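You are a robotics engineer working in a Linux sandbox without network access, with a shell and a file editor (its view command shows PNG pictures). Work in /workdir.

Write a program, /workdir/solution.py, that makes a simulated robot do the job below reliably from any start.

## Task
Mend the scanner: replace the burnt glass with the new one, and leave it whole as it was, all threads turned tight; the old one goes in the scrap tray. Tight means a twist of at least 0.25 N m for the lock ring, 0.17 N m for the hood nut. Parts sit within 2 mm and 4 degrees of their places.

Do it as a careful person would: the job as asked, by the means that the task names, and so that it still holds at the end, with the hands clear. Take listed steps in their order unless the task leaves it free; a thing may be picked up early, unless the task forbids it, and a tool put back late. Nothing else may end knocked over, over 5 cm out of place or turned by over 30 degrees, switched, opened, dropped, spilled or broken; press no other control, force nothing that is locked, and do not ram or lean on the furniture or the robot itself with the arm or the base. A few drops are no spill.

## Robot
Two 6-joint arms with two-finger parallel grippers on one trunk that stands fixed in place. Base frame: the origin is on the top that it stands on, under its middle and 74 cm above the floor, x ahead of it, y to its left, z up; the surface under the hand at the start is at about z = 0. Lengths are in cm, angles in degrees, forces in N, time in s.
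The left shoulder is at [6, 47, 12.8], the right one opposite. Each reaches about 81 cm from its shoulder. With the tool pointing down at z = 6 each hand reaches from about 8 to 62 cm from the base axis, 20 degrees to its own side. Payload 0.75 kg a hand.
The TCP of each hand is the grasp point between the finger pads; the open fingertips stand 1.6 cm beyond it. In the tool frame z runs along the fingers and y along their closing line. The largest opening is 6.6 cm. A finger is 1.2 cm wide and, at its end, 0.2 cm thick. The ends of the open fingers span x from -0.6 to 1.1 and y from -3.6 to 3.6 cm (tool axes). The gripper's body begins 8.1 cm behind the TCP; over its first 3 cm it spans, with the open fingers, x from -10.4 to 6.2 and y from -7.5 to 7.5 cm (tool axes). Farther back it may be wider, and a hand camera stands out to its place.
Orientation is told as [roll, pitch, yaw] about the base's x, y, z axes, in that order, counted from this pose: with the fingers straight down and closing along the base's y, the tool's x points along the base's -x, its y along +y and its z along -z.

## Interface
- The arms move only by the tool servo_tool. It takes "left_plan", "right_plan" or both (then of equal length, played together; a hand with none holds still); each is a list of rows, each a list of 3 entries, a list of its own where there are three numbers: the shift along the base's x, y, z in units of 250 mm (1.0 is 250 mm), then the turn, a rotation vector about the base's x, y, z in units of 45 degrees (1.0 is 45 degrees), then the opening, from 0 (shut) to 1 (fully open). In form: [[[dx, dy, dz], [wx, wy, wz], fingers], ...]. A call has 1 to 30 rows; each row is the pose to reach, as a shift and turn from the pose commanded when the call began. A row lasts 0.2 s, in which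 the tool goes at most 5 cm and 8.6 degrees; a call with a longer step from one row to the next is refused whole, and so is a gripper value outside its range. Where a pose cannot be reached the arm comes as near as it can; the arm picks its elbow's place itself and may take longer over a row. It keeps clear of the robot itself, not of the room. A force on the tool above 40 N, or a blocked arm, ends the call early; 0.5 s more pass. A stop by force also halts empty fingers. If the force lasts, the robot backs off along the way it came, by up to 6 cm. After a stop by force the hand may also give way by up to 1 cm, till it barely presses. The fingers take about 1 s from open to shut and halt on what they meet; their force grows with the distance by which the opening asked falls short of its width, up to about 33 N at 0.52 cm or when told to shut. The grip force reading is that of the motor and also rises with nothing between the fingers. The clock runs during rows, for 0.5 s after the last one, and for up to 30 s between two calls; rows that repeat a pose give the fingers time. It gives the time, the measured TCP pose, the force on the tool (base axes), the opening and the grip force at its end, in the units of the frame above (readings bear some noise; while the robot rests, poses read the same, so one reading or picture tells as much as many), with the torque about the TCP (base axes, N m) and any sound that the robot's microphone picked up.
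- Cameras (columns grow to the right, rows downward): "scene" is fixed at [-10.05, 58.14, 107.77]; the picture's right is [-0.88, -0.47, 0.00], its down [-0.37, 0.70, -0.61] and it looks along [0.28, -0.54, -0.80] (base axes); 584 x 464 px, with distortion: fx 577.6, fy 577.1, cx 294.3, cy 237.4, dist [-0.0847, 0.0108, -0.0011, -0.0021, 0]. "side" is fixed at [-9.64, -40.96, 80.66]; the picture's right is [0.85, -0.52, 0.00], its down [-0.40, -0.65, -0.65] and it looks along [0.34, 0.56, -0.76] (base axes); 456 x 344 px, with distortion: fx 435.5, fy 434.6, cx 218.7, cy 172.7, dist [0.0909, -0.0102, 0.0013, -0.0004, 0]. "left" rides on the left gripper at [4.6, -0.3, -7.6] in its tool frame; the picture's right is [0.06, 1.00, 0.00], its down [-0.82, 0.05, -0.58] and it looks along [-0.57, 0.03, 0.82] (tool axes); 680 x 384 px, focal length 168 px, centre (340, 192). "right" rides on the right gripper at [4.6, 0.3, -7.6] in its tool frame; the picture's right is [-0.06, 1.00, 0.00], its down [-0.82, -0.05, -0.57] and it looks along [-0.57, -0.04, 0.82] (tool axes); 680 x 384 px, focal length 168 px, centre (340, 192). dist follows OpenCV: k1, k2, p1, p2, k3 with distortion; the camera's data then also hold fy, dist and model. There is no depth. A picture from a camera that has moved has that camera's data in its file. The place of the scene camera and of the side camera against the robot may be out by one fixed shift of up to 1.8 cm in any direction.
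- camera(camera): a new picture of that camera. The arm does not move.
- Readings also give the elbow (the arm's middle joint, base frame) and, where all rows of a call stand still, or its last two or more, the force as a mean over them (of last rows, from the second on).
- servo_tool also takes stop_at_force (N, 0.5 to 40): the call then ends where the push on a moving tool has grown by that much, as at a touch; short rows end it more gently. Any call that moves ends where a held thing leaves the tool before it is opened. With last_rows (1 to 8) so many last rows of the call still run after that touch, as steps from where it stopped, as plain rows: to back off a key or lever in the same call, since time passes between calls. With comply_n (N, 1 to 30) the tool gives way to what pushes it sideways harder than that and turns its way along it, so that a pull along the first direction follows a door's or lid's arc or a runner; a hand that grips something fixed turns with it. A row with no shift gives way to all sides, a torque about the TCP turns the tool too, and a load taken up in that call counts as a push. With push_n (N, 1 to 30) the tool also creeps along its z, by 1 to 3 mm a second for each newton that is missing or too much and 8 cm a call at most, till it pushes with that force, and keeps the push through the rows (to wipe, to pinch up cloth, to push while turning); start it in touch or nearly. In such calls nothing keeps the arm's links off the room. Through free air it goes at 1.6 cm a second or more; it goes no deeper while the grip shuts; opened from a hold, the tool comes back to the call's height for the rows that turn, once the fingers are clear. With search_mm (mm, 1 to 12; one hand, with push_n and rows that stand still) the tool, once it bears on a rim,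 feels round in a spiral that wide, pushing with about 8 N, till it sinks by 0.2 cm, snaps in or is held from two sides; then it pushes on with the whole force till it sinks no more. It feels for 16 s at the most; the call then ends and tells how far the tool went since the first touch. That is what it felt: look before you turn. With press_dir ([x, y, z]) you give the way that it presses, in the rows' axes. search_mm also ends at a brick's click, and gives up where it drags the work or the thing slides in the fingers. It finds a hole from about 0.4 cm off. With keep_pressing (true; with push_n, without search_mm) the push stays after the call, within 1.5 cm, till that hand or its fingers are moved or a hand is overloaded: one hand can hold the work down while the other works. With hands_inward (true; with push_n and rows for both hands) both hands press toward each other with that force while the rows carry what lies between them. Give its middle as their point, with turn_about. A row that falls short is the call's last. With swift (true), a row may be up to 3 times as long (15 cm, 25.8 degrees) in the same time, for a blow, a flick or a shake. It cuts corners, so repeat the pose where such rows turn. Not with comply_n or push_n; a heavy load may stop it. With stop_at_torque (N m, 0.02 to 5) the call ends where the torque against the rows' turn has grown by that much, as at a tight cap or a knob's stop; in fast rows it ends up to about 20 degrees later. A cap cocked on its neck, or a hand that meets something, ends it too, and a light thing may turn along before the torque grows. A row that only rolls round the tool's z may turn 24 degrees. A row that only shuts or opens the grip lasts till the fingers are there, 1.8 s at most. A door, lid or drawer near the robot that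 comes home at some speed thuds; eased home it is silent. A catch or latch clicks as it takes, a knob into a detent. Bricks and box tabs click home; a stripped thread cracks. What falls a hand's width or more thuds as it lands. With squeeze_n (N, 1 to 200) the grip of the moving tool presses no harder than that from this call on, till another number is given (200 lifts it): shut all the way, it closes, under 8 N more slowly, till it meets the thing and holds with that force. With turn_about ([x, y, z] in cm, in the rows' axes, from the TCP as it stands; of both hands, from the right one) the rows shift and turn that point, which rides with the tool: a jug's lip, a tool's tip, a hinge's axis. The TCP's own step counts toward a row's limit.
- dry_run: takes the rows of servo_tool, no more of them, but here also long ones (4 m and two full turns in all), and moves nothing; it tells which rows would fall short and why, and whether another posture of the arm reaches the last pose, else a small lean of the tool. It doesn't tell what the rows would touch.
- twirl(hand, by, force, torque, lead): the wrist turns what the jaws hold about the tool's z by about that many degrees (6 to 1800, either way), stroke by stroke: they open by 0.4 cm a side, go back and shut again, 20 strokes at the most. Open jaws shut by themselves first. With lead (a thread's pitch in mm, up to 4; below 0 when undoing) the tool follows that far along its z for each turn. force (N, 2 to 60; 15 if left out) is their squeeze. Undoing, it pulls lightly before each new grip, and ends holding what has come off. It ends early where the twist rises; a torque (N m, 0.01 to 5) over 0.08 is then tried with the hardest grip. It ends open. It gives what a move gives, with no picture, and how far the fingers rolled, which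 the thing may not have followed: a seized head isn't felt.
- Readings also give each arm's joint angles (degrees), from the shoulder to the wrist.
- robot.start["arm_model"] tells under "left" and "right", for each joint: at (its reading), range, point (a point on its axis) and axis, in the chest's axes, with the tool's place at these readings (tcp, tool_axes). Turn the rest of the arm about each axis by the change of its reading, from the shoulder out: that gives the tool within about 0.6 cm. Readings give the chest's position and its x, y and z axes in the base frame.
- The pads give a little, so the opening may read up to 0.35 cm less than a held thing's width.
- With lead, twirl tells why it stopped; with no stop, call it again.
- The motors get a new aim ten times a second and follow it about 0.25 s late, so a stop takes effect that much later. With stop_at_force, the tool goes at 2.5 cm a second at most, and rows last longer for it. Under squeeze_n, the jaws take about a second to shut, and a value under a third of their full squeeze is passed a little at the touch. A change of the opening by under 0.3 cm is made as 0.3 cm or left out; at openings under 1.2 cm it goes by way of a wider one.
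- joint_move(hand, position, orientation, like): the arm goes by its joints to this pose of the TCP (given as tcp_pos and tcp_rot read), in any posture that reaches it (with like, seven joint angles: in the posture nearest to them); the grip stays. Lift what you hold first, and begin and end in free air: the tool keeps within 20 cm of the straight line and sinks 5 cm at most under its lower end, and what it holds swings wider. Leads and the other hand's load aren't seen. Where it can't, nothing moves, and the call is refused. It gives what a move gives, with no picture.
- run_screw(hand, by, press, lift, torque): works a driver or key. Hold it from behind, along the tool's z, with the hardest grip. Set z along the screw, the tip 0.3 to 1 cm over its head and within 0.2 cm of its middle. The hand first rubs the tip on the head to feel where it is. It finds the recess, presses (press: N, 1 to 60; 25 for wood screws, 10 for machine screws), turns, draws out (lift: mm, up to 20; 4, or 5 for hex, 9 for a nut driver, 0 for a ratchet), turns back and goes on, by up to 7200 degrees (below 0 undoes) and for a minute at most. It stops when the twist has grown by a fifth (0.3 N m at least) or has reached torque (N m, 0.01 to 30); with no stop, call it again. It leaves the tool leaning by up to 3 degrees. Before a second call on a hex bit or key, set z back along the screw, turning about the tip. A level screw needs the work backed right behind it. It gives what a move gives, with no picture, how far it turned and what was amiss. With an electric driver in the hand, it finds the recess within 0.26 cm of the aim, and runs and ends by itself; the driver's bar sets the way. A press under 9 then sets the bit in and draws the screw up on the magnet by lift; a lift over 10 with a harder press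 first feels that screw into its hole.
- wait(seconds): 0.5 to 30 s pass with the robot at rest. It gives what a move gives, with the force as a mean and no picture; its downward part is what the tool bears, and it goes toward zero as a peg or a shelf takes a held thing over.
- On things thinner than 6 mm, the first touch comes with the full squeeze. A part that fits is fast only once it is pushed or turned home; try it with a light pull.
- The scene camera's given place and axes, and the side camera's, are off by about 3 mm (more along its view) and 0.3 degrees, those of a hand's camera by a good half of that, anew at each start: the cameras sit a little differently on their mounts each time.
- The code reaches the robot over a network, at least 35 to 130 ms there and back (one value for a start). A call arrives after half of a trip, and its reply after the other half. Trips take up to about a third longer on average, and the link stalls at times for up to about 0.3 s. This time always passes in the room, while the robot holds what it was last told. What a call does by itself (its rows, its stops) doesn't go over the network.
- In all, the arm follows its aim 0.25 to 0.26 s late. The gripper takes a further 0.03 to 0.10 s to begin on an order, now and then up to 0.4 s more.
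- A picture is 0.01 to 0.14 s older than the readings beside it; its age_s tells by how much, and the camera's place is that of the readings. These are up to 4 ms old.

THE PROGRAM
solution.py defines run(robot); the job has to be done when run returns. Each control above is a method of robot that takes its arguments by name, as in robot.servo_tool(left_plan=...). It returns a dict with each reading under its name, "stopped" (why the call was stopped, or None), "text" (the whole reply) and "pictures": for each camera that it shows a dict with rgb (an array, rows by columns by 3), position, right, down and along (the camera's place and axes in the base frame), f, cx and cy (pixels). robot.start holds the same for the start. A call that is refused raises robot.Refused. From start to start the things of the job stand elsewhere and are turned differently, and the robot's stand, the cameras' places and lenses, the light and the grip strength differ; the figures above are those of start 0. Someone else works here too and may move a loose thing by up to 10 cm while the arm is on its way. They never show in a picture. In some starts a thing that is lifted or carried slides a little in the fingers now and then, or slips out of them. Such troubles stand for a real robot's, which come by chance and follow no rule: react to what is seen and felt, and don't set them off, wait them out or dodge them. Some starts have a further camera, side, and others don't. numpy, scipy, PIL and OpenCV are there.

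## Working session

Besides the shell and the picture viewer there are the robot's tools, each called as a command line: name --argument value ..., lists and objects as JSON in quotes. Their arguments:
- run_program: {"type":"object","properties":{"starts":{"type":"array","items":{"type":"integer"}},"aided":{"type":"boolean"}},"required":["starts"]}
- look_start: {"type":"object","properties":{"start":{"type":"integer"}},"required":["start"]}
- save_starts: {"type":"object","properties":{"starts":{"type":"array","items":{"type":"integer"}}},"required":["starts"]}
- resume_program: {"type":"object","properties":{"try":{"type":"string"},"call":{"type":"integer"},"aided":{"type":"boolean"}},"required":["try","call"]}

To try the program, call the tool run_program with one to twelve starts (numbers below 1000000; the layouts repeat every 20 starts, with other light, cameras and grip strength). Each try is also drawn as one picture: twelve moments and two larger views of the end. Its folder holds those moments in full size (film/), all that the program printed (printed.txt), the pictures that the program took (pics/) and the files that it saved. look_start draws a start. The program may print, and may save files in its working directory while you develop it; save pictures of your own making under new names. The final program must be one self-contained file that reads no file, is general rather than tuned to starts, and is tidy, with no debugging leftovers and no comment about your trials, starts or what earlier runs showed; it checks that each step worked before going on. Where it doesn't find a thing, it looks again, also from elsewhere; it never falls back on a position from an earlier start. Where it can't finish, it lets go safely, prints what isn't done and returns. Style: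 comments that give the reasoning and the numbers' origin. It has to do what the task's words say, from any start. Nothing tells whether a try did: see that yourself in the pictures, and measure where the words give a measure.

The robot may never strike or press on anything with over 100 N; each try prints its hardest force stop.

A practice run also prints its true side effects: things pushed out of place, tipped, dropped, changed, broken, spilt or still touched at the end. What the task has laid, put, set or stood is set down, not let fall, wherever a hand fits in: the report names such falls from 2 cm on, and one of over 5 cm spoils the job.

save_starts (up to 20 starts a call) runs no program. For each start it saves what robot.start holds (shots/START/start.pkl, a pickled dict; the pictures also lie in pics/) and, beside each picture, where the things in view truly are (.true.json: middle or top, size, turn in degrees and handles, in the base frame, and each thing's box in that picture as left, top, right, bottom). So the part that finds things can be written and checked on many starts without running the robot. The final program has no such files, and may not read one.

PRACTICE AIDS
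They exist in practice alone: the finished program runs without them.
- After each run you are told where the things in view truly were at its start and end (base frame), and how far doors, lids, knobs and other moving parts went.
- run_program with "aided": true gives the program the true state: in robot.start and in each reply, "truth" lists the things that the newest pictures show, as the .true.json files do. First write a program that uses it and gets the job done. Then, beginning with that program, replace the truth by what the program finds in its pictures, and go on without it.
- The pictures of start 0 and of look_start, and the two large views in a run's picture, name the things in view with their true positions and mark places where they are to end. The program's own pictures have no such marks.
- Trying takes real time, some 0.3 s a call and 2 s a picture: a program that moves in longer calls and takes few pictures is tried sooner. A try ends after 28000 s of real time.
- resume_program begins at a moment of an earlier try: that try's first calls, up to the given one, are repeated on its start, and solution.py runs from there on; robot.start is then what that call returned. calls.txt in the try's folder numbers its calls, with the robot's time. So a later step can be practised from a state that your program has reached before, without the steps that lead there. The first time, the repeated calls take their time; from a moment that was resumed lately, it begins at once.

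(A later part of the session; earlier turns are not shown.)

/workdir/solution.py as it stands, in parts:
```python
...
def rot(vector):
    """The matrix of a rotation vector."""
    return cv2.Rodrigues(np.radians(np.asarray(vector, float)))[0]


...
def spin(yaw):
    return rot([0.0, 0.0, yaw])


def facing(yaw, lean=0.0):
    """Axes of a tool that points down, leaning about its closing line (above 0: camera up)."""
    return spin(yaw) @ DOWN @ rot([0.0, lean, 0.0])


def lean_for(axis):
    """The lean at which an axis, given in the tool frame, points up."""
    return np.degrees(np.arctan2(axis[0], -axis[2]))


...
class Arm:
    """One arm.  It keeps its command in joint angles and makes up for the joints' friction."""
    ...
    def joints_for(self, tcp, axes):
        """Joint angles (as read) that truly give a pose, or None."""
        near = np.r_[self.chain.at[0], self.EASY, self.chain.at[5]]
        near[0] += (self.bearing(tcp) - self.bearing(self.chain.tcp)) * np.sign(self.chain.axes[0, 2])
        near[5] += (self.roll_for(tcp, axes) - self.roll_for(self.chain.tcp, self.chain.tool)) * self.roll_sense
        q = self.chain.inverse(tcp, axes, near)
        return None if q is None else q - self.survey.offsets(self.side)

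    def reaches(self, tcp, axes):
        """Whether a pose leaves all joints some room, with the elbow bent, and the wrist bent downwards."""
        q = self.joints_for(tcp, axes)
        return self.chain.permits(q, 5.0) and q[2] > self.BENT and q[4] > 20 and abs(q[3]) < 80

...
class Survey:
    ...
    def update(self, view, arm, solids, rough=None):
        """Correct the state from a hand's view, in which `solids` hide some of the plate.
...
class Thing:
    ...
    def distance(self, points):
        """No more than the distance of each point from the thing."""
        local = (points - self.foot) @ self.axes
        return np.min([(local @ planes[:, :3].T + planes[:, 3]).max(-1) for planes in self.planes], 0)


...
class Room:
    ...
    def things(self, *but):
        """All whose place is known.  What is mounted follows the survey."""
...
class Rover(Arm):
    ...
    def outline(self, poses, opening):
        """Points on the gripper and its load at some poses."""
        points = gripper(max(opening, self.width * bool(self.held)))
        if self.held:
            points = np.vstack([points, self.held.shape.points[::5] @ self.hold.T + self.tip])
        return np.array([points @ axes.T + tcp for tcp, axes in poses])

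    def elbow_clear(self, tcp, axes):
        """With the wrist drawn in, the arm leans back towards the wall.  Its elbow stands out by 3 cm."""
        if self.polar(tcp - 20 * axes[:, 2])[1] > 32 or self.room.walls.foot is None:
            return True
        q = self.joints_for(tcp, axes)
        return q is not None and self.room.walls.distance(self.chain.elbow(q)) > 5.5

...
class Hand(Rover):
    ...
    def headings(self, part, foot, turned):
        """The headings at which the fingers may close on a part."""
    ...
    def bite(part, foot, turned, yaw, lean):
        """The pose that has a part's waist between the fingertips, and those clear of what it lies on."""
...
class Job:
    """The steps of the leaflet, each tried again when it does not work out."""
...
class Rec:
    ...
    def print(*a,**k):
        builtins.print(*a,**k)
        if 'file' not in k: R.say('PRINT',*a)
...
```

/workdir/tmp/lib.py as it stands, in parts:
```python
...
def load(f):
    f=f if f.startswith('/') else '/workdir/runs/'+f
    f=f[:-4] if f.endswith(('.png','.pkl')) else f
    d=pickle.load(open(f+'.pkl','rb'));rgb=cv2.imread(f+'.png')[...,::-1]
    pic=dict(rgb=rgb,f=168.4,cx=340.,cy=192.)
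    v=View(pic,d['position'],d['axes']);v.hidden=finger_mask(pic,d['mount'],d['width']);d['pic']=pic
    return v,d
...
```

```bash
cd /workdir; cat tmp/m1.txt; grep -n -B12 -A22 "PRINT" runs/044_start144/log.txt | grep -v "lower\|travel" | cut -c1-260 | head -110
```

```text
0 175 1553 8
3 183 1562 10
8 180 1729 10
11 180 1601 12
13 175 1629 9
16 190 1755 13
98-142    grip 3.8 r [ 25.54 -16.14   3.42] [  0.2  -0.1 -90.2] F [-0.8 -1.8  0.7] T 0.04 w 3.82
99-144    see 0 r [ 25.62 -16.08   5.62] [  0.3  -0.1 -90.5] F [ 0.2  0.3 -1.5] T -0.02 w 3.82 [24.77 -0.16  0.33] [ 0.06  0.31 -0.16 -1.47 -0.03  0.96]
100-144    behold [ 25.53 -16.14   0.04] 0.0 45.8 rel [  0.68 -15.98   0.04] TRUE [ 25.3 -16.    1.4] tilt 0 yaw 31.0
101-144  ===== 3 take off the hood t=265.9 real=351
103-145  pick l hood t=271.6 real=356
105-148   see 3 l [24.92 -0.4  15.18] [  0.3   0.8 -44.5] F [ 1.1 -4.3  1.2] T 0.01 w 5.97 [24.82 -0.15  0.13] [-0.67  0.65 -0.7   1.56 -0.95 -0.03]
106-148      shift_in [1 2] 0.78
107-150   grip 0.0 l [25.03 -0.25 12.83] [  0.5   0.1 -45. ] F [-0.9  0.2  0.2] T 0.06 w 4.02
108-151    !! servo_tool ['stopped in row 10 (left hand): the held thing left the tool; the commanded pose is now the measured one']
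109:151  PRINT Setback: stopped in row 10 (left hand): the held thing left the tool; the commanded pose is now the measured one
110-153  TRUTH [('new glass', [31.6, 24.2, 0.8], 0), ('seal ring', [24.5, 0.0, 8.8], 0), ('air hood', [24.4, -0.1, 9.4], 0), ('lock ring', [24.5, 0.0, 8.3], 0), ('hood nut', [23.8, 15.7, 1.4], 0), ('hood nut', [25.3, -16.0, 1.4], 0), ('burnt glass', [24.5, 0.0
111-153   recover l t=286.0 real=377
112-155    grip 1.5 l [25.1  -0.21 16.89] [  0.7   0.2 -45.3] F [ 0.1 -1.   0.1] T 0.01 w 1.48
113-155   recover r t=290.7 real=380
115-157  see 4 l [22.15  7.21 17.87] [  0.2  -0.1 -67.9] F [ 0.1 -2.   1.2] T 0.02 w 6.59 [24.8  -0.16  0.34] [-0.6   0.58 -0.6   1.45 -1.04  0.28]
116-157  spot hood 1.66 [ 65.75 -44.     0.  ] 0 TRUE [24.4 -0.1  9.4] tilt 0 yaw -90.0
117:157  PRINT Setback: neither hand can get a close look at the hood
118-159  TRUTH [('new glass', [31.6, 24.2, 0.8], 0), ('seal ring', [24.5, 0.0, 8.8], 0), ('air hood', [24.4, -0.1, 9.4], 0), ('lock ring', [24.5, 0.0, 8.3], 0), ('hood nut', [23.8, 15.7, 1.4], 0), ('hood nut', [25.3, -16.0, 1.4], 0), ('burnt glass', [24.5, 0.0
119-159   recover l t=296.0 real=391
120-159   recover r t=296.0 real=391
122-161  spot hood 1.57 [ 67.5 -46.5   0. ] 0 TRUE [24.4 -0.1  9.4] tilt 0 yaw -90.0
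123:161  PRINT Setback: neither hand can get a close look at the hood
124-163  TRUTH [('new glass', [31.6, 24.2, 0.8], 0), ('seal ring', [24.5, 0.0, 8.8], 0), ('air hood', [24.4, -0.1, 9.4], 0), ('lock ring', [24.5, 0.0, 8.3], 0), ('hood nut', [23.8, 15.7, 1.4], 0), ('hood nut', [25.3, -16.0, 1.4], 0), ('burnt glass', [24.5, 0.0
125-163   recover l t=303.5 real=403
126-163   recover r t=303.5 real=403
127-164  spot hood 1.49 [23.25 -1.    6.7 ] 0 TRUE [24.4 -0.1  9.4] tilt 0 yaw -90.0
128-165   examine r hood t=303.5 real=404
130-170    see 0 r [18.14  2.02 14.06] [ -0.9   0.1 -30.2] F [1.4 7.1 0. ] T 0.02 w 6.59 [24.8  -0.16  0.34] [ 0.02  0.33 -0.19 -1.47 -0.03  0.91]
132-173    see 0 r [20.06 -6.22 15.11] [-0.2 -0.1 60.1] F [0.  3.6 0.2] T -0.05 w 6.59 [24.8  -0.16  0.34] [ 0.02  0.33 -0.19 -1.47 -0.03  0.91]
134-175    see 2 r [23.01 -7.21 15.13] [-0.2  0.6 89.9] F [-1.3 -2.3  0.4] T -0.02 w 6.59 [24.59 -0.25  0.07] [ 0.31  0.08  0.18 -1.75 -0.07  1.45]
136-177    see 3 r [28.27 -3.94 15.  ] [ -0.    0.3 149.7] F [-2.2 -2.6 -1.6] T -0.02 w 6.59 [24.42 -0.29 -0.17] [ 0.58 -0.07  0.35 -1.73  0.06  1.96]
137-177       identify 0.87 9.7
138-177  examined [24.6  -0.22  9.47] [ 0.01 -0.01  1.  ] 0.6 -0.0 TRUE [24.4 -0.1  9.4] tilt 0 yaw -90.0
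140-179  pick l hood t=343.9 real=452
142-182   see 3 l [24.95 -0.34 15.08] [  0.2   0.9 -44.2] F [-0.4  1.5  0. ] T -0.06 w 5.97 [24.39 -0.28 -0.12] [-0.14  0.47 -0.49  1.5  -1.08  0.31]
143-182   behold [24.5  -0.41  6.11] 0.9 -0.1 rel [ 0.12 -0.13  6.11] TRUE [24.4 -0.1  9.4] tilt 0 yaw -90.0
144-185   see 4 l [24.71 -0.57 14.95] [ -0.1   0.4 -45.1] F [ 3.  -5.2  1.1] T -0.05 w 5.97 [24.4  -0.31 -0.13] [-0.15  0.43 -0.48  1.45 -1.09  0.33]
145-185   behold [24.52 -0.42  6.07] 0.9 -0.1 rel [ 0.12 -0.12  6.07] TRUE [24.4 -0.1  9.4] tilt 0 yaw -90.0
--
315-461  ===== 10 put on the hood t=762.3 real=1045
316-463  pick l hood t=762.3 real=1045
318-467   see 0 l [12.19 15.1  11.87] [  0.1  -0.8 -74.9] F [ 1.1 -0.5  0.9] T 0.04 w 6.01 [24.51 -0.35 -0.17] [-0.1   0.37 -0.53  1.33 -1.26  0.34]
319-467   behold [12.01 15.18 -0.09] 0.8 -30.5 rel [-12.54  15.49  -0.09] TRUE [11.8 15.7  3.2] tilt 0 yaw -121.0
320-468   settle off [-0.01  0.12  0.03]
321-469   see 0 l [12.11 15.04  8.79] [  0.1  -0.2 -75.3] F [ 0.7 -0.6  1.6] T 0.03 w 6.01 [24.51 -0.35 -0.17] [-0.1   0.37 -0.53  1.33 -1.26  0.34]
322-469   behold [12.07 15.27 -0.02] 1.1 -30.3 rel [-12.49  15.58  -0.02] TRUE [11.8 15.7  3.2] tilt 0 yaw -121.0
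323-476   grip 0.0 l [12.13 15.1   6.84] [  0.3   0.1 -75.3] F [-0.4 -1.5 -0.1] T 0.04 w 4.02
324-478   see 0 tip [ 0.15 -0.07  6.87] hold [1.23 0.52] mid [11.98 15.5   5.39] rel [-12.58  15.81   5.39] TRUE [11.8 15.9  5.4] tilt 0 yaw -120.0
325-478  insert l t=782.5 real=1065
326-481     !! servo_tool ['stopped in row 7 (left hand): the held thing left the tool; the commanded pose is now the measured one']
327:481  PRINT Setback: stopped in row 7 (left hand): the held thing left the tool; the commanded pose is now the measured one
328-483  TRUTH [('new glass', [24.5, 0.1, 8.0], 0), ('seal ring', [24.4, 0.1, 8.8], 0), ('air hood', [12.0, 12.5, 3.2], 0), ('lock ring', [24.5, 0.0, 8.3], 0), ('hood nut', [23.8, 15.7, 1.4], 0), ('hood nut', [25.3, -16.0, 1.4], 0), ('burnt glass', [44.6, -24.
329-483   recover l t=785.2 real=1072
330-485    grip 1.5 l [13.27  6.78  8.85] [  0.6   1.8 -47.7] F [-0.2  2.  -0.9] T 0.02 w 1.48
331-486   recover r t=791.9 real=1076
333-490  see 0 l [11.95 12.84 18.4 ] [ -0.4  -0.8 -80.3] F [ 1.2 -3.3  0.6] T 0.03 w 6.55 [24.51 -0.35 -0.17] [-0.1   0.37 -0.53  1.33 -1.26  0.34]
334-490  spot hood 1.22 [12.   12.25  0.  ] 0 TRUE [12.  12.5  3.2] tilt 0 yaw -103.0
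335-493   examine l hood t=794.4 real=1080
337-500    see 0 l [17.29  9.36  8.37] [ -0.2  -0.2 150.4] F [-0.4 -3.  -0.3] T 0.0 w 6.55 [24.51 -0.35 -0.17] [-0.1   0.37 -0.53  1.33 -1.26  0.34]
339-504    see 0 l [11.94 18.33  8.37] [  0.3  -0.1 -89.9] F [ 1.7 -1.   0.8] T -0.03 w 6.55 [24.51 -0.35 -0.17] [-0.1   0.37 -0.53  1.33 -1.26  0.34]
341-507    see 0 l [ 9.03 17.59  8.22] [ -0.    0.5 -60.2] F [0.7 0.6 0.4] T -0.08 w 6.55 [24.51 -0.35 -0.17] [-0.1   0.37 -0.53  1.33 -1.26  0.34]
343-510    see 0 l [6.83 9.3  8.07] [ 0.5 -0.4 29.9] F [-0.6  2.5 -0.5] T -0.04 w 6.55 [24.51 -0.35 -0.17] [-0.1   0.37 -0.53  1.33 -1.26  0.34]
344-510       identify 0.84 9.9
345-510  examined [12.24 12.22  3.2 ] [0. 0. 1.] 0.0 -13.1 TRUE [12.  12.5  3.2] tilt 0 yaw -103.0
346-512  pick l hood t=818.2 real=1117
348-515   see 0 l [12.26 11.79 11.58] [ -0.3  -0.6 -58. ] F [-0.1  0.5  1. ] T 0.01 w 5.97 [24.51 -0.35 -0.17] [-0.1   0.37 -0.53  1.33 -1.26  0.34]
349-515   behold [12.23 12.1  -0.07] 0.4 -13.0 rel [-12.32  12.41  -0.07] TRUE [12.  12.5  3.2] tilt 0 yaw -103.0
350-517   see 0 l [12.49 11.81  8.91] [ -0.1  -0.2 -58. ] F [0.7 0.  0.9] T 0.01 w 5.97 [24.51 -0.35 -0.17] [-0.1   0.37 -0.53  1.33 -1.26  0.34]
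351-517   behold [12.26 12.12 -0.06] 0.8 -13.0 rel [-12.28  12.43  -0.06] TRUE [12.  12.5  3.2] tilt 0 yaw -103.0
352-519   grip 0.0 l [12.56 11.95  6.77] [  0.2  -0.1 -57.7] F [ 0.6 -0.5 -0.2] T -0.05 w 4.02
353-520    !! servo_tool ['stopped in row 6 (left hand): the held thing left the tool; the commanded pose is now the measured one']
354:520  PRINT Setback: stopped in row 6 (left hand): the held thing left the tool; the commanded pose is now the measured one
355-522  TRUTH [('new glass', [24.5, 0.1, 8.0], 0), ('seal ring', [24.4, 0.1, 8.8], 0), ('air hood', [12.2, 12.8, 3.2], 0), ('lock ring', [24.5, 0.0, 8.3], 0), ('hood nut', [23.8, 15.7, 1.4], 0), ('hood nut', [25.3, -16.0, 1.4], 0), ('burnt glass', [44.6, -24.
356-522   recover l t=841.0 real=1134
357-524    grip 1.5 l [12.54 12.02  9.04] [  0.4  -0.2 -57.6] F [0.5 0.5 0.9] T 0.02 w 1.48
358-525   recover r t=847.6 real=1137
360-528  see 0 l [11.49 17.38 18.31] [ -0.1  -0.6 -79.7] F [ 0.4 -2.5  0.1] T 0.04 w 6.55 [24.51 -0.35 -0.17] [-0.1   0.37 -0.53  1.33 -1.26  0.34]
361-528  spot hood 1.29 [11.75 14.75  0.  ] 0 TRUE [12.2 12.8  3.2] tilt 0 yaw -102.0
362-530   examine l hood t=849.9 real=1140
364-534    see 0 l [17.66 14.85  8.19] [ -0.1   0.  179.8] F [-0.8 -1.2  1.2] T 0.03 w 6.55 [24.51 -0.35 -0.17] [-0.1   0.37 -0.53  1.33 -1.26  0.34]
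366-536    see 0 l [11.83 20.67  8.69] [ -0.   -0.6 -89.6] F [ 1.2 -3.  -0.8] T -0.05 w 6.55 [24.51 -0.35 -0.17] [-0.1   0.37 -0.53  1.33 -1.26  0.34]
368-539    see 0 l [ 5.77 15.05  7.79] [0.9 0.1 0. ] F [ 0.7  2.2 -0.1] T -0.03 w 6.55 [24.51 -0.35 -0.17] [-0.1   0.37 -0.53  1.33 -1.26  0.34]
370-542    see 0 l [11.79 14.66 10.53] [-0.4  0.1 89.9] F [-0.8  0.3 -0.1] T -0.03 w 6.55 [24.51 -0.35 -0.17] [-0.1   0.37 -0.53  1.33 -1.26  0.34]
371-542       identify 0.83 9.6
372-542  examined [12.38 12.41  3.2 ] [0. 0. 1.] 0.0 -12.3 TRUE [12.2 12.8  3.2] tilt 0 yaw -102.0
373-544  pick l hood t=872.3 real=1174
375-548   see 0 l [12.54 12.12 11.27] [  0.2   0.3 -57.1] F [-0.8  3.2  0.1] T 0.05 w 5.97 [24.51 -0.35 -0.17] [-0.1   0.37 -0.53  1.33 -1.26  0.34]
376-548   behold [12.37 12.31 -0.04] 0.4 -12.3 rel [-12.18  12.63  -0.04] TRUE [12.2 12.8  3.2] tilt 0 yaw -102.0
```

```bash
cd /workdir; grep -n "PRINT\|TRUTH\|pick\|park\|examined\|identify\|set_down\|behold\|=====" runs/044_start139/log.txt | cut -c1-220 | sed -n 1,140p | grep -A70 -m1 "PRINT"; grep -B6 -A3 PRINT runs/044_start138/log.txt | cut -c1-220
```

```text
96:151  PRINT Setback: stopped in row 8 (right hand): the held thing left the tool; the commanded pose is now the measured one
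97:153  TRUTH [('new glass', [9.5, 19.6, 0.8], 0), ('seal ring', [14.5, 5.0, 8.8], 0), ('air hood', [14.5, 5.0, 9.4], 0), ('lock ring', [14.5, 5.0, 8.3], 0), ('hood nut', [17.6, 22.0, 1.4], 0), ('hood nut', [24.2, -16.8,
113:166       identify 0.83 3.4
114:166  examined [ 24.1  -17.55   1.4 ] [0. 0. 1.] 0.0 177.6 TRUE [ 24.2 -16.8   1.4] tilt 0 yaw 89.0
115:166  ===== 3 take off the hood t=282.2 real=370
117:171  pick l hood t=294.0 real=381
123:180  park l t=308.6 real=399
126:183   set_down l [ 0. 23.  0.] -90.0 t=314.3 real=409
130:192    behold [-0.02 22.9   0.05] 0.5 -44.9 rel [-15.08  18.1    0.05] TRUE [-0.3 23.4  3.2] tilt 0 yaw -133.0
131:192  ===== 4 take off the lock ring t=323.2 real=422
132:194  pick l lock ring t=323.2 real=423
156:234  park l t=395.2 real=523
159:238   set_down l [22.5 27.5  0. ] -105.0 t=407.8 real=540
163:246    behold [22.46 27.49  0.1 ] 0.0 167.4 rel [ 7.28 23.22  0.1 ] TRUE [21.8 28.2  1.3] tilt 0 yaw -129.0
164:246  ===== 5 take off the seal ring t=415.7 real=550
165:248  pick l seal ring t=415.7 real=551
171:255  park l t=427.0 real=563
175:261   set_down l [28.5 36.5  0. ] -90.0 t=439.0 real=585
179:269    behold [28.51 36.45 -0.05] 0.1 -44.4 rel [13.12 32.31 -0.05] TRUE [27.6 37.2  0.5] tilt 0 yaw -133.0
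180:269  ===== 6 put the burnt glass in the tray t=446.7 real=595
182:272  pick r burnt glass t=451.6 real=599
195:286   set_down r [ 14.  -22.    0.4] 75.0 t=472.8 real=625
199:294    behold [ 13.96 -21.99   0.4 ] 0.0 29.6 rel [ -0.63 -26.4    0.4 ] TRUE [ 14.  -21.4   1.2] tilt 0 yaw -57.0
200:294  ===== 7 put on the new glass t=481.6 real=635
202:297  pick l new glass t=486.8 real=640
205:299   behold [10.09 18.82  0.03] 0.1 0.0 rel [-5.12 14.36  0.03] TRUE [ 9.5 19.6  0.8] tilt 0 yaw 42.0
207:301   behold [10.03 18.89  0.04] 0.1 0.1 rel [-5.18 14.43  0.04] TRUE [ 9.5 19.6  0.8] tilt 0 yaw 42.0
219:324  behold [14.94  4.41  7.49] 0.8 -16.2 rel [-0.02 -0.    7.49] TRUE [14.5  4.9  8.1] tilt 0 yaw 26.0
220:324  ===== 8 put on the seal ring t=517.1 real=679
222:326  pick l seal ring t=517.1 real=680
225:330   behold [28.86 36.78  0.04] 0.0 -44.5 rel [13.39 32.58  0.04] TRUE [27.6 37.2  0.5] tilt 0 yaw -133.0
227:333   behold [28.83 36.75  0.05] 0.1 -44.6 rel [13.36 32.54  0.05] TRUE [27.6 37.2  0.5] tilt 0 yaw -133.0
240:357  behold [14.98  4.36  8.34] 0.4 -120.2 rel [ 0.02 -0.06  8.34] TRUE [14.6  5.   8.8] tilt 0 yaw 150.0
241:357  ===== 9 put on the lock ring t=556.1 real=736
243:359  pick l lock ring t=556.1 real=737
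246:362   behold [22.74 27.46  0.14] 0.1 167.3 rel [ 7.43 23.15  0.14] TRUE [21.8 28.2  1.3] tilt 0 yaw -129.0
248:364   behold [22.74 27.47  0.14] 0.1 167.3 rel [ 7.43 23.16  0.14] TRUE [21.8 28.2  1.3] tilt 0 yaw -129.0
284:424  ===== 10 put on the hood t=663.6 real=900
286:426  pick l hood t=663.6 real=900
289:430   behold [ 0.15 22.7   0.2 ] 0.5 -44.5 rel [-15.08  18.05   0.2 ] TRUE [-0.3 23.4  3.2] tilt 0 yaw -133.0
291:432   behold [ 0.18 22.68  0.19] 0.6 -44.3 rel [-15.05  18.03   0.19] TRUE [-0.3 23.4  3.2] tilt 0 yaw -133.0
307:467  behold [14.95  4.46  6.29] 0.5 -0.9 rel [ 0.03 -0.01  6.29] TRUE [14.5  5.1  9.4] tilt 0 yaw -90.0
308:467  ===== 11 put on the hood nut t=708.1 real=966
311:472  pick r hood nut t=716.0 real=974
314:474   behold [ 24.23 -17.43  -0.01] 0.0 177.6 rel [  9.63 -21.76  -0.01] TRUE [ 24.2 -16.8   1.4] tilt 0 yaw 89.0
316:476   behold [ 24.22 -17.41  -0.03] 0.0 177.6 rel [  9.62 -21.74  -0.03] TRUE [ 24.2 -16.8   1.4] tilt 0 yaw 89.0
362:546  ===== 12 put on the hood nut t=865.7 real=1161
364:550  pick l hood nut t=875.8 real=1168
367:552   behold [18.34 21.22  0.08] 0.0 -161.3 rel [ 3.2  16.82  0.08] TRUE [17.6 22.   1.4] tilt 0 yaw -178.0
370:554   behold [18.31 21.21  0.11] 0.0 -161.3 rel [ 3.17 16.8   0.11] TRUE [17.6 22.   1.4] tilt 0 yaw -178.0
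376:565  PRINT Setback: stopped in row 7 (left hand): the held thing left the tool; the commanded pose is now the measured one
377:567  TRUTH [('new glass', [14.5, 5.0, 8.0], 0), ('air hood', [14.5, 5.1, 9.4], 0), ('lock ring', [14.5, 5.0, 8.3], 0), ('hood nut', [18.6, 24.8, 1.2], 90), ('hood nut', [14.5, -2.0, 8.0], 0), ('burnt glass', [14.0, -
393:590       identify 0.69 2.8
394:590  examined [19.48 24.02  1.13] [-0.42 -0.91  0.03] 88.2 -115.0 TRUE [18.6 24.8  1.2] tilt 90 yaw 157.0
395:590  pick l hood nut t=916.5 real=1210
398:593   behold [19.88 25.2   1.03] 88.2 -114.7 rel [ 4.68 20.82  1.03] TRUE [18.6 24.8  1.2] tilt 90 yaw 157.0
400:595   behold [19.92 25.19  1.04] 88.3 -114.4 rel [ 4.71 20.81  1.04] TRUE [18.6 24.8  1.2] tilt 90 yaw 157.0
403:599  park l t=934.0 real=1225
406:601   set_down l [19.5 26.   0. ] -135.0 t=936.1 real=1228
418:624       identify 0.77 3.4
419:624  examined [18.7  24.87  1.2 ] [-0.71 -0.71 -0.03] 91.8 -134.9 TRUE [17.9 25.7  1.2] tilt 90 yaw 136.0
420:624  pick l hood nut t=958.7 real=1253
423:627   behold [19.59 25.8   1.15] 91.4 -134.9 rel [ 4.38 21.41  1.15] TRUE [17.9 25.7  1.2] tilt 90 yaw 136.0
426:629   behold [19.6  25.78  1.16] 91.6 -134.7 rel [ 4.39 21.4   1.16] TRUE [17.9 25.7  1.2] tilt 90 yaw 136.0
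429:633  park l t=977.9 real=1268
432:635   set_down l [19.5 26.   0. ] -135.0 t=979.0 real=1270
444:657       identify 0.74 3.0
445:657  examined [18.65 24.9   1.2 ] [-0.71 -0.7  -0.03] 91.9 -135.4 TRUE [17.9 25.7  1.2] tilt 90 yaw 136.0
446:657  pick l hood nut t=1000.4 real=1293
449:660   behold [19.6  25.83  1.16] 91.9 -135.2 rel [ 4.39 21.44  1.16] TRUE [17.9 25.7  1.2] tilt 90 yaw 136.0
452:663   behold [19.58 25.8   1.15] 92.0 -135.5 rel [ 4.36 21.41  1.15] TRUE [17.9 25.7  1.2] tilt 90 yaw 136.0
282  ===== 7 put on the new glass t=489.1 real=600
284  travel r [ 34.72 -41.87  30.51] [ 0.3  0.4 10. ] F [-3.1  0.3 -2.3] T -0.03 w 5.19
285  pick l new glass t=493.2 real=603
287   travel l [20.24 30.1   6.78] [ -0.3   0.2 -44.4] F [ 1.2 -0.3 -0.1] T 0.0 w 5.31
288   see 0 l [20.24 30.1   6.78] [ -0.3   0.2 -44.4] F [ 1.2 -0.3 -0.1] T 0.0 w 5.31 [28.7  -0.18  0.5 ] [ 0.3  -0.34  0.55  0.68  0.75  1.87]
288   behold [25.29 31.21  0.02] 0.0 0.0 rel [-3.14 31.43  0.02] TRUE [26.3 31.5  0.8] tilt 0 yaw 27.0
288  PRINT Setback: the new glass stands elsewhere than expected
290  TRUTH [('new glass', [27.9, 31.9, 0.8], 0), ('seal ring', [11.0, 18.4, 0.5], 0), ('air hood', [17.0, 10.9, 3.2], 0), ('lock ring', [26.0, 22.9, 1.3], 0), ('hood nut', [27.4, 15.8, 1.4], 0), ('hood nut', [30.1, -15.7
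290   recover l t=497.7 real=613
291   recover r t=501.6 real=615
291  pick l new glass t=501.6 real=615
293   travel l [25.42 31.07  6.35] [ -0.3   0.4 -60.1] F [-1.7  1.8  1.1] T 0.04 w 5.31
294   see 0 l [25.42 31.07  6.35] [ -0.3   0.4 -60.1] F [-1.7  1.8  1.1] T 0.04 w 5.31 [28.7  -0.18  0.5 ] [ 0.3  -0.34  0.55  0.68  0.75  1.87]
294   behold [27.27 31.72 -0.01] 0.1 0.0 rel [-1.14 31.91 -0.01] TRUE [27.9 31.9  0.8] tilt 0 yaw 28.0
294  PRINT Setback: the new glass stands elsewhere than expected
296  TRUTH [('new glass', [27.9, 31.9, 0.8], 0), ('seal ring', [11.0, 18.4, 0.5], 0), ('air hood', [17.0, 10.9, 3.2], 0), ('lock ring', [26.0, 22.9, 1.3], 0), ('hood nut', [27.4, 15.8, 1.4], 0), ('hood nut', [30.1, -15.7
296   recover l t=503.4 real=622
297   recover r t=507.2 real=624
```

```bash
cd /workdir; sed -n 395,560p runs/044_start139/log.txt | grep -v "lower\|see 0 l \[\|travel" | cut -c1-230
```

```text
590  pick l hood nut t=916.5 real=1210
593   behold [19.88 25.2   1.03] 88.2 -114.7 rel [ 4.68 20.82  1.03] TRUE [18.6 24.8  1.2] tilt 90 yaw 157.0
595   behold [19.92 25.19  1.04] 88.3 -114.4 rel [ 4.71 20.81  1.04] TRUE [18.6 24.8  1.2] tilt 90 yaw 157.0
597   grip 0.0 l [18.81 22.87  2.04] [  -0.3    0.3 -114.1] F [0.2 1.2 0.8] T -0.02 w 2.25
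599   see 0 tip [ 2.59 -0.01  0.97] hold [-57.27   0.2 ] mid [19.23 24.06  3.41] rel [ 4.04 19.67  3.41] TRUE [18.6 24.9  3.4] tilt 90 yaw 157.0
599  park l t=934.0 real=1225
601   see 0 tip [ 2.58 -0.01  0.98] hold [-57.27   0.19] mid [18.65 24.87  3.56] rel [ 3.45 20.47  3.56] TRUE [18.  25.7  3.6] tilt 91 yaw 135.0
601   set_down l [19.5 26.   0. ] -135.0 t=936.1 real=1228
608    grip 3.8 l [17.69 23.96  2.02] [   0.7    2.  -135.2] F [ 0.9 -0.1 -1.1] T 0.01 w 3.84
611   examine l hood nut t=945.3 real=1237
624       identify 0.77 3.4
624  examined [18.7  24.87  1.2 ] [-0.71 -0.71 -0.03] 91.8 -134.9 TRUE [17.9 25.7  1.2] tilt 90 yaw 136.0
624  pick l hood nut t=958.7 real=1253
627   behold [19.59 25.8   1.15] 91.4 -134.9 rel [ 4.38 21.41  1.15] TRUE [17.9 25.7  1.2] tilt 90 yaw 136.0
628   settle off [ 0.14  0.06 -0.15]
629   behold [19.6  25.78  1.16] 91.6 -134.7 rel [ 4.39 21.4   1.16] TRUE [17.9 25.7  1.2] tilt 90 yaw 136.0
631   grip 0.0 l [17.63 23.93  2.05] [  -0.1    0.1 -134.6] F [-0.9 -0.1 -0.2] T 0.02 w 2.25
633   see 0 tip [2.73 0.01 0.85] hold [-57.28  -0.17] mid [18.5  24.94  3.51] rel [ 3.3  20.53  3.51] TRUE [17.9 25.7  3.5] tilt 90 yaw 136.0
633  park l t=977.9 real=1268
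635   see 0 tip [2.73 0.01 0.85] hold [-57.28  -0.18] mid [18.48 24.93  3.56] rel [ 3.28 20.52  3.56] TRUE [17.8 25.7  3.5] tilt 88 yaw 139.0
635   set_down l [19.5 26.   0. ] -135.0 t=979.0 real=1270
641    grip 3.8 l [17.63 23.97  2.04] [   0.3   -1.7 -135.1] F [ 1.3 -1.  -0.8] T 0.03 w 3.84
644   examine l hood nut t=987.2 real=1278
657       identify 0.74 3.0
657  examined [18.65 24.9   1.2 ] [-0.71 -0.7  -0.03] 91.9 -135.4 TRUE [17.9 25.7  1.2] tilt 90 yaw 136.0
657  pick l hood nut t=1000.4 real=1293
660   behold [19.6  25.83  1.16] 91.9 -135.2 rel [ 4.39 21.44  1.16] TRUE [17.9 25.7  1.2] tilt 90 yaw 136.0
662   settle off [-0.03  0.13  0.09]
663   behold [19.58 25.8   1.15] 92.0 -135.5 rel [ 4.36 21.41  1.15] TRUE [17.9 25.7  1.2] tilt 90 yaw 136.0
666   grip 0.0 l [17.67 24.07  2.2 ] [  -0.2    0.1 -135.6] F [-0.1  0.4 -0.5] T -0.02 w 2.25
668   see 0 tip [ 2.63 -0.02  1.02] hold [-57.27   0.45] mid [18.55 25.    3.42] rel [ 3.35 20.6   3.42] TRUE [17.9 25.8  3.4] tilt 90 yaw 135.0
668  park l t=1021.4 real=1310
670   see 0 tip [2.63 0.01 1.02] hold [-57.27  -0.2 ] mid [18.62 24.92  3.61] rel [ 3.42 20.52  3.61] TRUE [17.9 25.7  3.6] tilt 88 yaw 139.0
670   set_down l [19.5 26.   0. ] -135.0 t=1022.5 real=1312
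675    grip 3.8 l [17.68 24.1   2.24] [   0.2   -1.6 -135.1] F [ 0.  -2.1 -0.6] T -0.01 w 3.84
678   examine l hood nut t=1029.7 real=1319
691       identify 0.76 3.6
691  examined [18.59 24.95  1.21] [-0.71 -0.7  -0.04] 92.3 -135.4 TRUE [17.8 25.7  1.2] tilt 90 yaw 136.0
691  pick l hood nut t=1043.2 real=1334
694   behold [19.52 25.88  1.2 ] 92.1 -135.3 rel [ 4.31 21.49  1.2 ] TRUE [17.8 25.7  1.2] tilt 90 yaw 136.0
696   behold [19.5  25.87  1.19] 92.1 -135.6 rel [ 4.29 21.48  1.19] TRUE [17.8 25.7  1.2] tilt 90 yaw 136.0
698   grip 0.0 l [17.6  24.07  1.99] [  -0.1    0.1 -135.7] F [-0.6 -0.3  0.2] T 0.03 w 2.25
700   see 0 tip [2.66 0.01 0.75] hold [-57.27  -0.2 ] mid [18.39 24.99  3.51] rel [ 3.19 20.59  3.51] TRUE [17.7 25.8  3.5] tilt 90 yaw 136.0
700  park l t=1062.6 real=1350
702   see 0 tip [2.66 0.02 0.76] hold [-57.27  -0.42] mid [18.51 24.89  3.58] rel [ 3.32 20.49  3.58] TRUE [17.8 25.7  3.5] tilt 88 yaw 140.0
702   set_down l [19.5 26.   0. ] -135.0 t=1063.7 real=1352
708    grip 3.8 l [17.65 24.1   2.03] [   0.    -2.2 -135.1] F [ 1.1 -0.6 -0.9] T -0.01 w 3.84
711   examine l hood nut t=1071.9 real=1360
724       identify 0.76 3.0
724  examined [18.54 24.91  1.18] [-0.71 -0.71 -0.02] 91.2 -134.9 TRUE [17.8 25.7  1.2] tilt 90 yaw 136.0
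724  pick l hood nut t=1085.4 real=1375
727   behold [19.49 25.81  1.16] 91.1 -135.3 rel [ 4.28 21.42  1.16] TRUE [17.8 25.7  1.2] tilt 90 yaw 136.0
730   behold [19.48 25.79  1.11] 91.2 -135.0 rel [ 4.27 21.4   1.11] TRUE [17.8 25.7  1.2] tilt 90 yaw 136.0
732   grip 0.0 l [17.62 23.96  1.96] [   0.2    0.  -134.7] F [ 0.8 -0.7 -0.1] T -0.04 w 2.25
734   see 0 tip [2.65 0.02 0.79] hold [-57.28  -0.48] mid [18.42 24.8   3.58] rel [ 3.22 20.39  3.58] TRUE [17.8 25.6  3.6] tilt 90 yaw 137.0
734  park l t=1105.5 real=1393
736   see 0 tip [2.67 0.02 0.77] hold [-57.28  -0.29] mid [18.5  24.85  3.67] rel [ 3.31 20.44  3.67] TRUE [17.8 25.6  3.6] tilt 89 yaw 138.0
736   set_down l [19.5 26.   0. ] -135.0 t=1106.6 real=1395
741    grip 3.8 l [17.63 24.14  1.98] [  -0.    -1.5 -135. ] F [-0.6 -1.  -1.5] T -0.01 w 3.84
742  PRINT Setback: the hood nut cannot be taken as it lies
744  TRUTH [('new glass', [14.5, 5.0, 8.0], 0), ('air hood', [14.5, 5.1, 9.4], 0), ('lock ring', [14.5, 5.0, 8.3], 0), ('hood nut', [17.8, 25.8, 1.2], 90), ('hood nut', [14.5, -2.0, 8.0], 0), ('burnt glass', [14.0, -21.4, 1.2], 0)
744   recover l t=1113.8 real=1406
745   recover r t=1117.4 real=1407
748   examine l hood nut t=1117.4 real=1408
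761       identify 0.75 3.4
761  examined [18.56 25.03  1.19] [-0.71 -0.71 -0.02] 91.4 -135.0 TRUE [17.8 25.8  1.2] tilt 90 yaw 136.0
761  pick l hood nut t=1131.0 real=1424
762    !! dry_run left hand would fall short: row 10, 11, 12, 13, 14 (row 10: the arm would meet the robot's body; short by 0.8 cm and 6.0 degrees; another posture of the arm reaches the last pose)
765   behold [19.38 25.98  1.21] 91.7 -134.3 rel [ 4.17 21.59  1.21] TRUE [17.8 25.8  1.2] tilt 90 yaw 136.0
766   settle off [-0.12 -0.1  -0.03]
767   behold [19.45 26.04  1.15] 92.2 -134.0 rel [ 4.24 21.65  1.15] TRUE [17.8 25.8  1.2] tilt 90 yaw 136.0
773   grip 0.0 l [17.18 23.79  1.54] [  -0.1   38.  -134.4] F [-3.4  0.2 -0.3] T -0.58 w 2.25
775   see 0 tip [2.19 0.01 2.19] hold [-46.51   0.05] mid [18.46 24.94  3.52] rel [ 3.27 20.54  3.52] TRUE [17.9 25.7  3.6] tilt 90 yaw 137.0
775  park l t=1156.4 real=1444
778   see 0 tip [2.26 0.01 2.24] hold [-46.69  -0.2 ] mid [21.33 26.    3.82] rel [ 6.12 21.64  3.82] TRUE [20.7 26.9  3.8] tilt 1 yaw -30.0
778   set_down l [21. 26.  0.] -0.0 t=1169.4 real=1461
786    grip 3.8 l [20.66 25.86  3.18] [ -1.2 -53.    0.7] F [ 0.3 -1.8 -2.3] T 0.04 w 3.84
788    behold [21.05 25.91  0.19] 0.0 0.2 rel [ 5.84 21.54  0.19] TRUE [20.6 26.9  1.4] tilt 0 yaw -32.0
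788  pick l hood nut t=1179.3 real=1475
790   behold [21.42 26.15  0.17] 0.0 0.1 rel [ 6.21 21.79  0.17] TRUE [20.6 26.9  1.4] tilt 0 yaw -32.0
792   behold [21.41 26.15  0.16] 0.1 0.2 rel [ 6.2  21.79  0.16] TRUE [20.6 26.9  1.4] tilt 0 yaw -32.0
796   grip 0.0 l [21.46 26.18  3.35] [ -0.1  -0.4 -59.3] F [ 0.  -1.1 -0.2] T -0.02 w 2.25
798   see 0 tip [0.02 0.   3.22] hold [-0.4   0.03] mid [21.45 26.14  3.96] rel [ 6.23 21.78  3.96] TRUE [20.6 26.8  3.8] tilt 1 yaw -32.0
798  insert l t=1193.7 real=1491
803   see 3 tip [0.04 0.02 3.15] hold [-0.43  0.05] mid [15.   11.53  9.97] rel [0.04 7.03 9.97] TRUE [14.6 12.1  9.8] tilt 1 yaw -19.0
806   see 3 tip [0.04 0.02 3.17] hold [-0.45  0.02] mid [14.95 11.53  9.42] rel [0.   7.02 9.42] TRUE [14.5 12.   9.3] tilt 1 yaw -19.0
810   see 3 tip [0.02 0.01 3.17] hold [-0.07 -0.02] mid [14.9  11.47  8.72] rel [-0.04  6.97  8.72] TRUE [14.5 12.   8.6] tilt 0 yaw -19.0
810   start_thread l t=1204.3 real=1507
```

```bash
cd /workdir/tmp; ls ../runs/044_start139/ck*; cat > dbg139.py <<'E'
from lib import *
import solution as S,glob
class U(pickle.Unpickler):
    def persistent_load(s,p): return None
class Rob:
    class Refused(Exception): pass
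    def __init__(s,k): s.start=pickle.load(open(f'../shots/{k}/start.pkl','rb'))
    def dry_run(s,**k): return {"text":""}
S.Arm.unlock_elbow=lambda a:None
ck=U(open(glob.glob('../runs/044_start139/ck*_12.pkl')[0],'rb')).load()
J=S.Job(Rob(19));J.survey.state=ck['survey']['state']
for t,s in zip((J.room.scanner,J.room.tray,J.room.leaflet,*J.room.parts),ck['things']): t.__dict__.update(s)
h=J.hands[0];h.chain.__dict__.update(ck['chains'][0]);p=J.nuts[0]
for foot,ax in (([19.5,25.87,1.19],-135.6),([19.5,26,1.15],-135),([19.55,26.02,1.2],-135)):
    foot=np.array(foot);A=S.spin(ax)@S.rot([0,91.5,0]);p.foot,p.axes=foot,A
    for yaw in h.headings(p,foot,A):
        lean=np.clip(-S.lean_for(S.facing(yaw).T@A[:,2]),*S.LEANS);t,a=h.bite(p,foot,A,yaw,lean)
        print(round(yaw),lean,t,[(th.name,round(float(th.distance(h.outline([(t,a)],3.8)).min()),2)) for th in J.room.things(p) if th.distance(h.outline([(t,a)],3.8)).min()<3],h.joints_for(t,a),h.reaches(t,a),h.reaches(t+2.3*S.UP,a),h.elbow_clear(t+2.3*S.UP,a))
E
python3 dbg139.py
```

```text
../runs/044_start139/ck0000_0.pkl
../runs/044_start139/ck0009_1.pkl
../runs/044_start139/ck0079_2.pkl
../runs/044_start139/ck0166_3.pkl
../runs/044_start139/ck0192_4.pkl
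../runs/044_start139/ck0246_5.pkl
../runs/044_start139/ck0269_6.pkl
../runs/044_start139/ck0294_7.pkl
../runs/044_start139/ck0324_8.pkl
../runs/044_start139/ck0357_9.pkl
../runs/044_start139/ck0424_10.pkl
../runs/044_start139/ck0467_11.pkl
../runs/044_start139/ck0546_12.pkl
../runs/044_start139/ck0858_13.pkl
../runs/044_start139/ck0865_14.pkl
-136 38.0 [17.22 23.64  1.7 ] [('scanner', 0.4), ('barrel and studs', 1.02), ('hood', 1.92)] [ 85.47  13.28 127.47 -31.99  71.25 -37.9 ] True True True
44 -52.0 [17.45 23.86  2.02] [('scanner', -0.67), ('barrel and studs', 0.49), ('hood', 0.56)] [ 89.5   20.91 123.44 -36.8   81.8  148.15] True True True
-135 38.0 [17.24 23.74  1.66] [('scanner', 0.5), ('barrel and studs', 0.98), ('hood', 1.88)] [ 85.27  13.34 127.49 -31.79  71.3  -37.62] True True True
45 -52.0 [17.47 23.97  1.98] [('scanner', -0.6), ('barrel and studs', 0.4), ('hood', 0.6)] [ 89.27  20.99 123.42 -36.54  81.88 148.36] True True True
-135 38.0 [17.29 23.76  1.71] [('scanner', 0.54), ('barrel and studs', 1.03), ('hood', 1.93)] [ 85.18  13.24 127.51 -31.82  71.34 -37.72] True True True
45 -52.0 [17.52 23.99  2.03] [('scanner', -0.55), ('barrel and studs', 0.35), ('hood', 0.55)] [ 89.18  20.88 123.46 -36.59  81.9  148.28] True True True
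```

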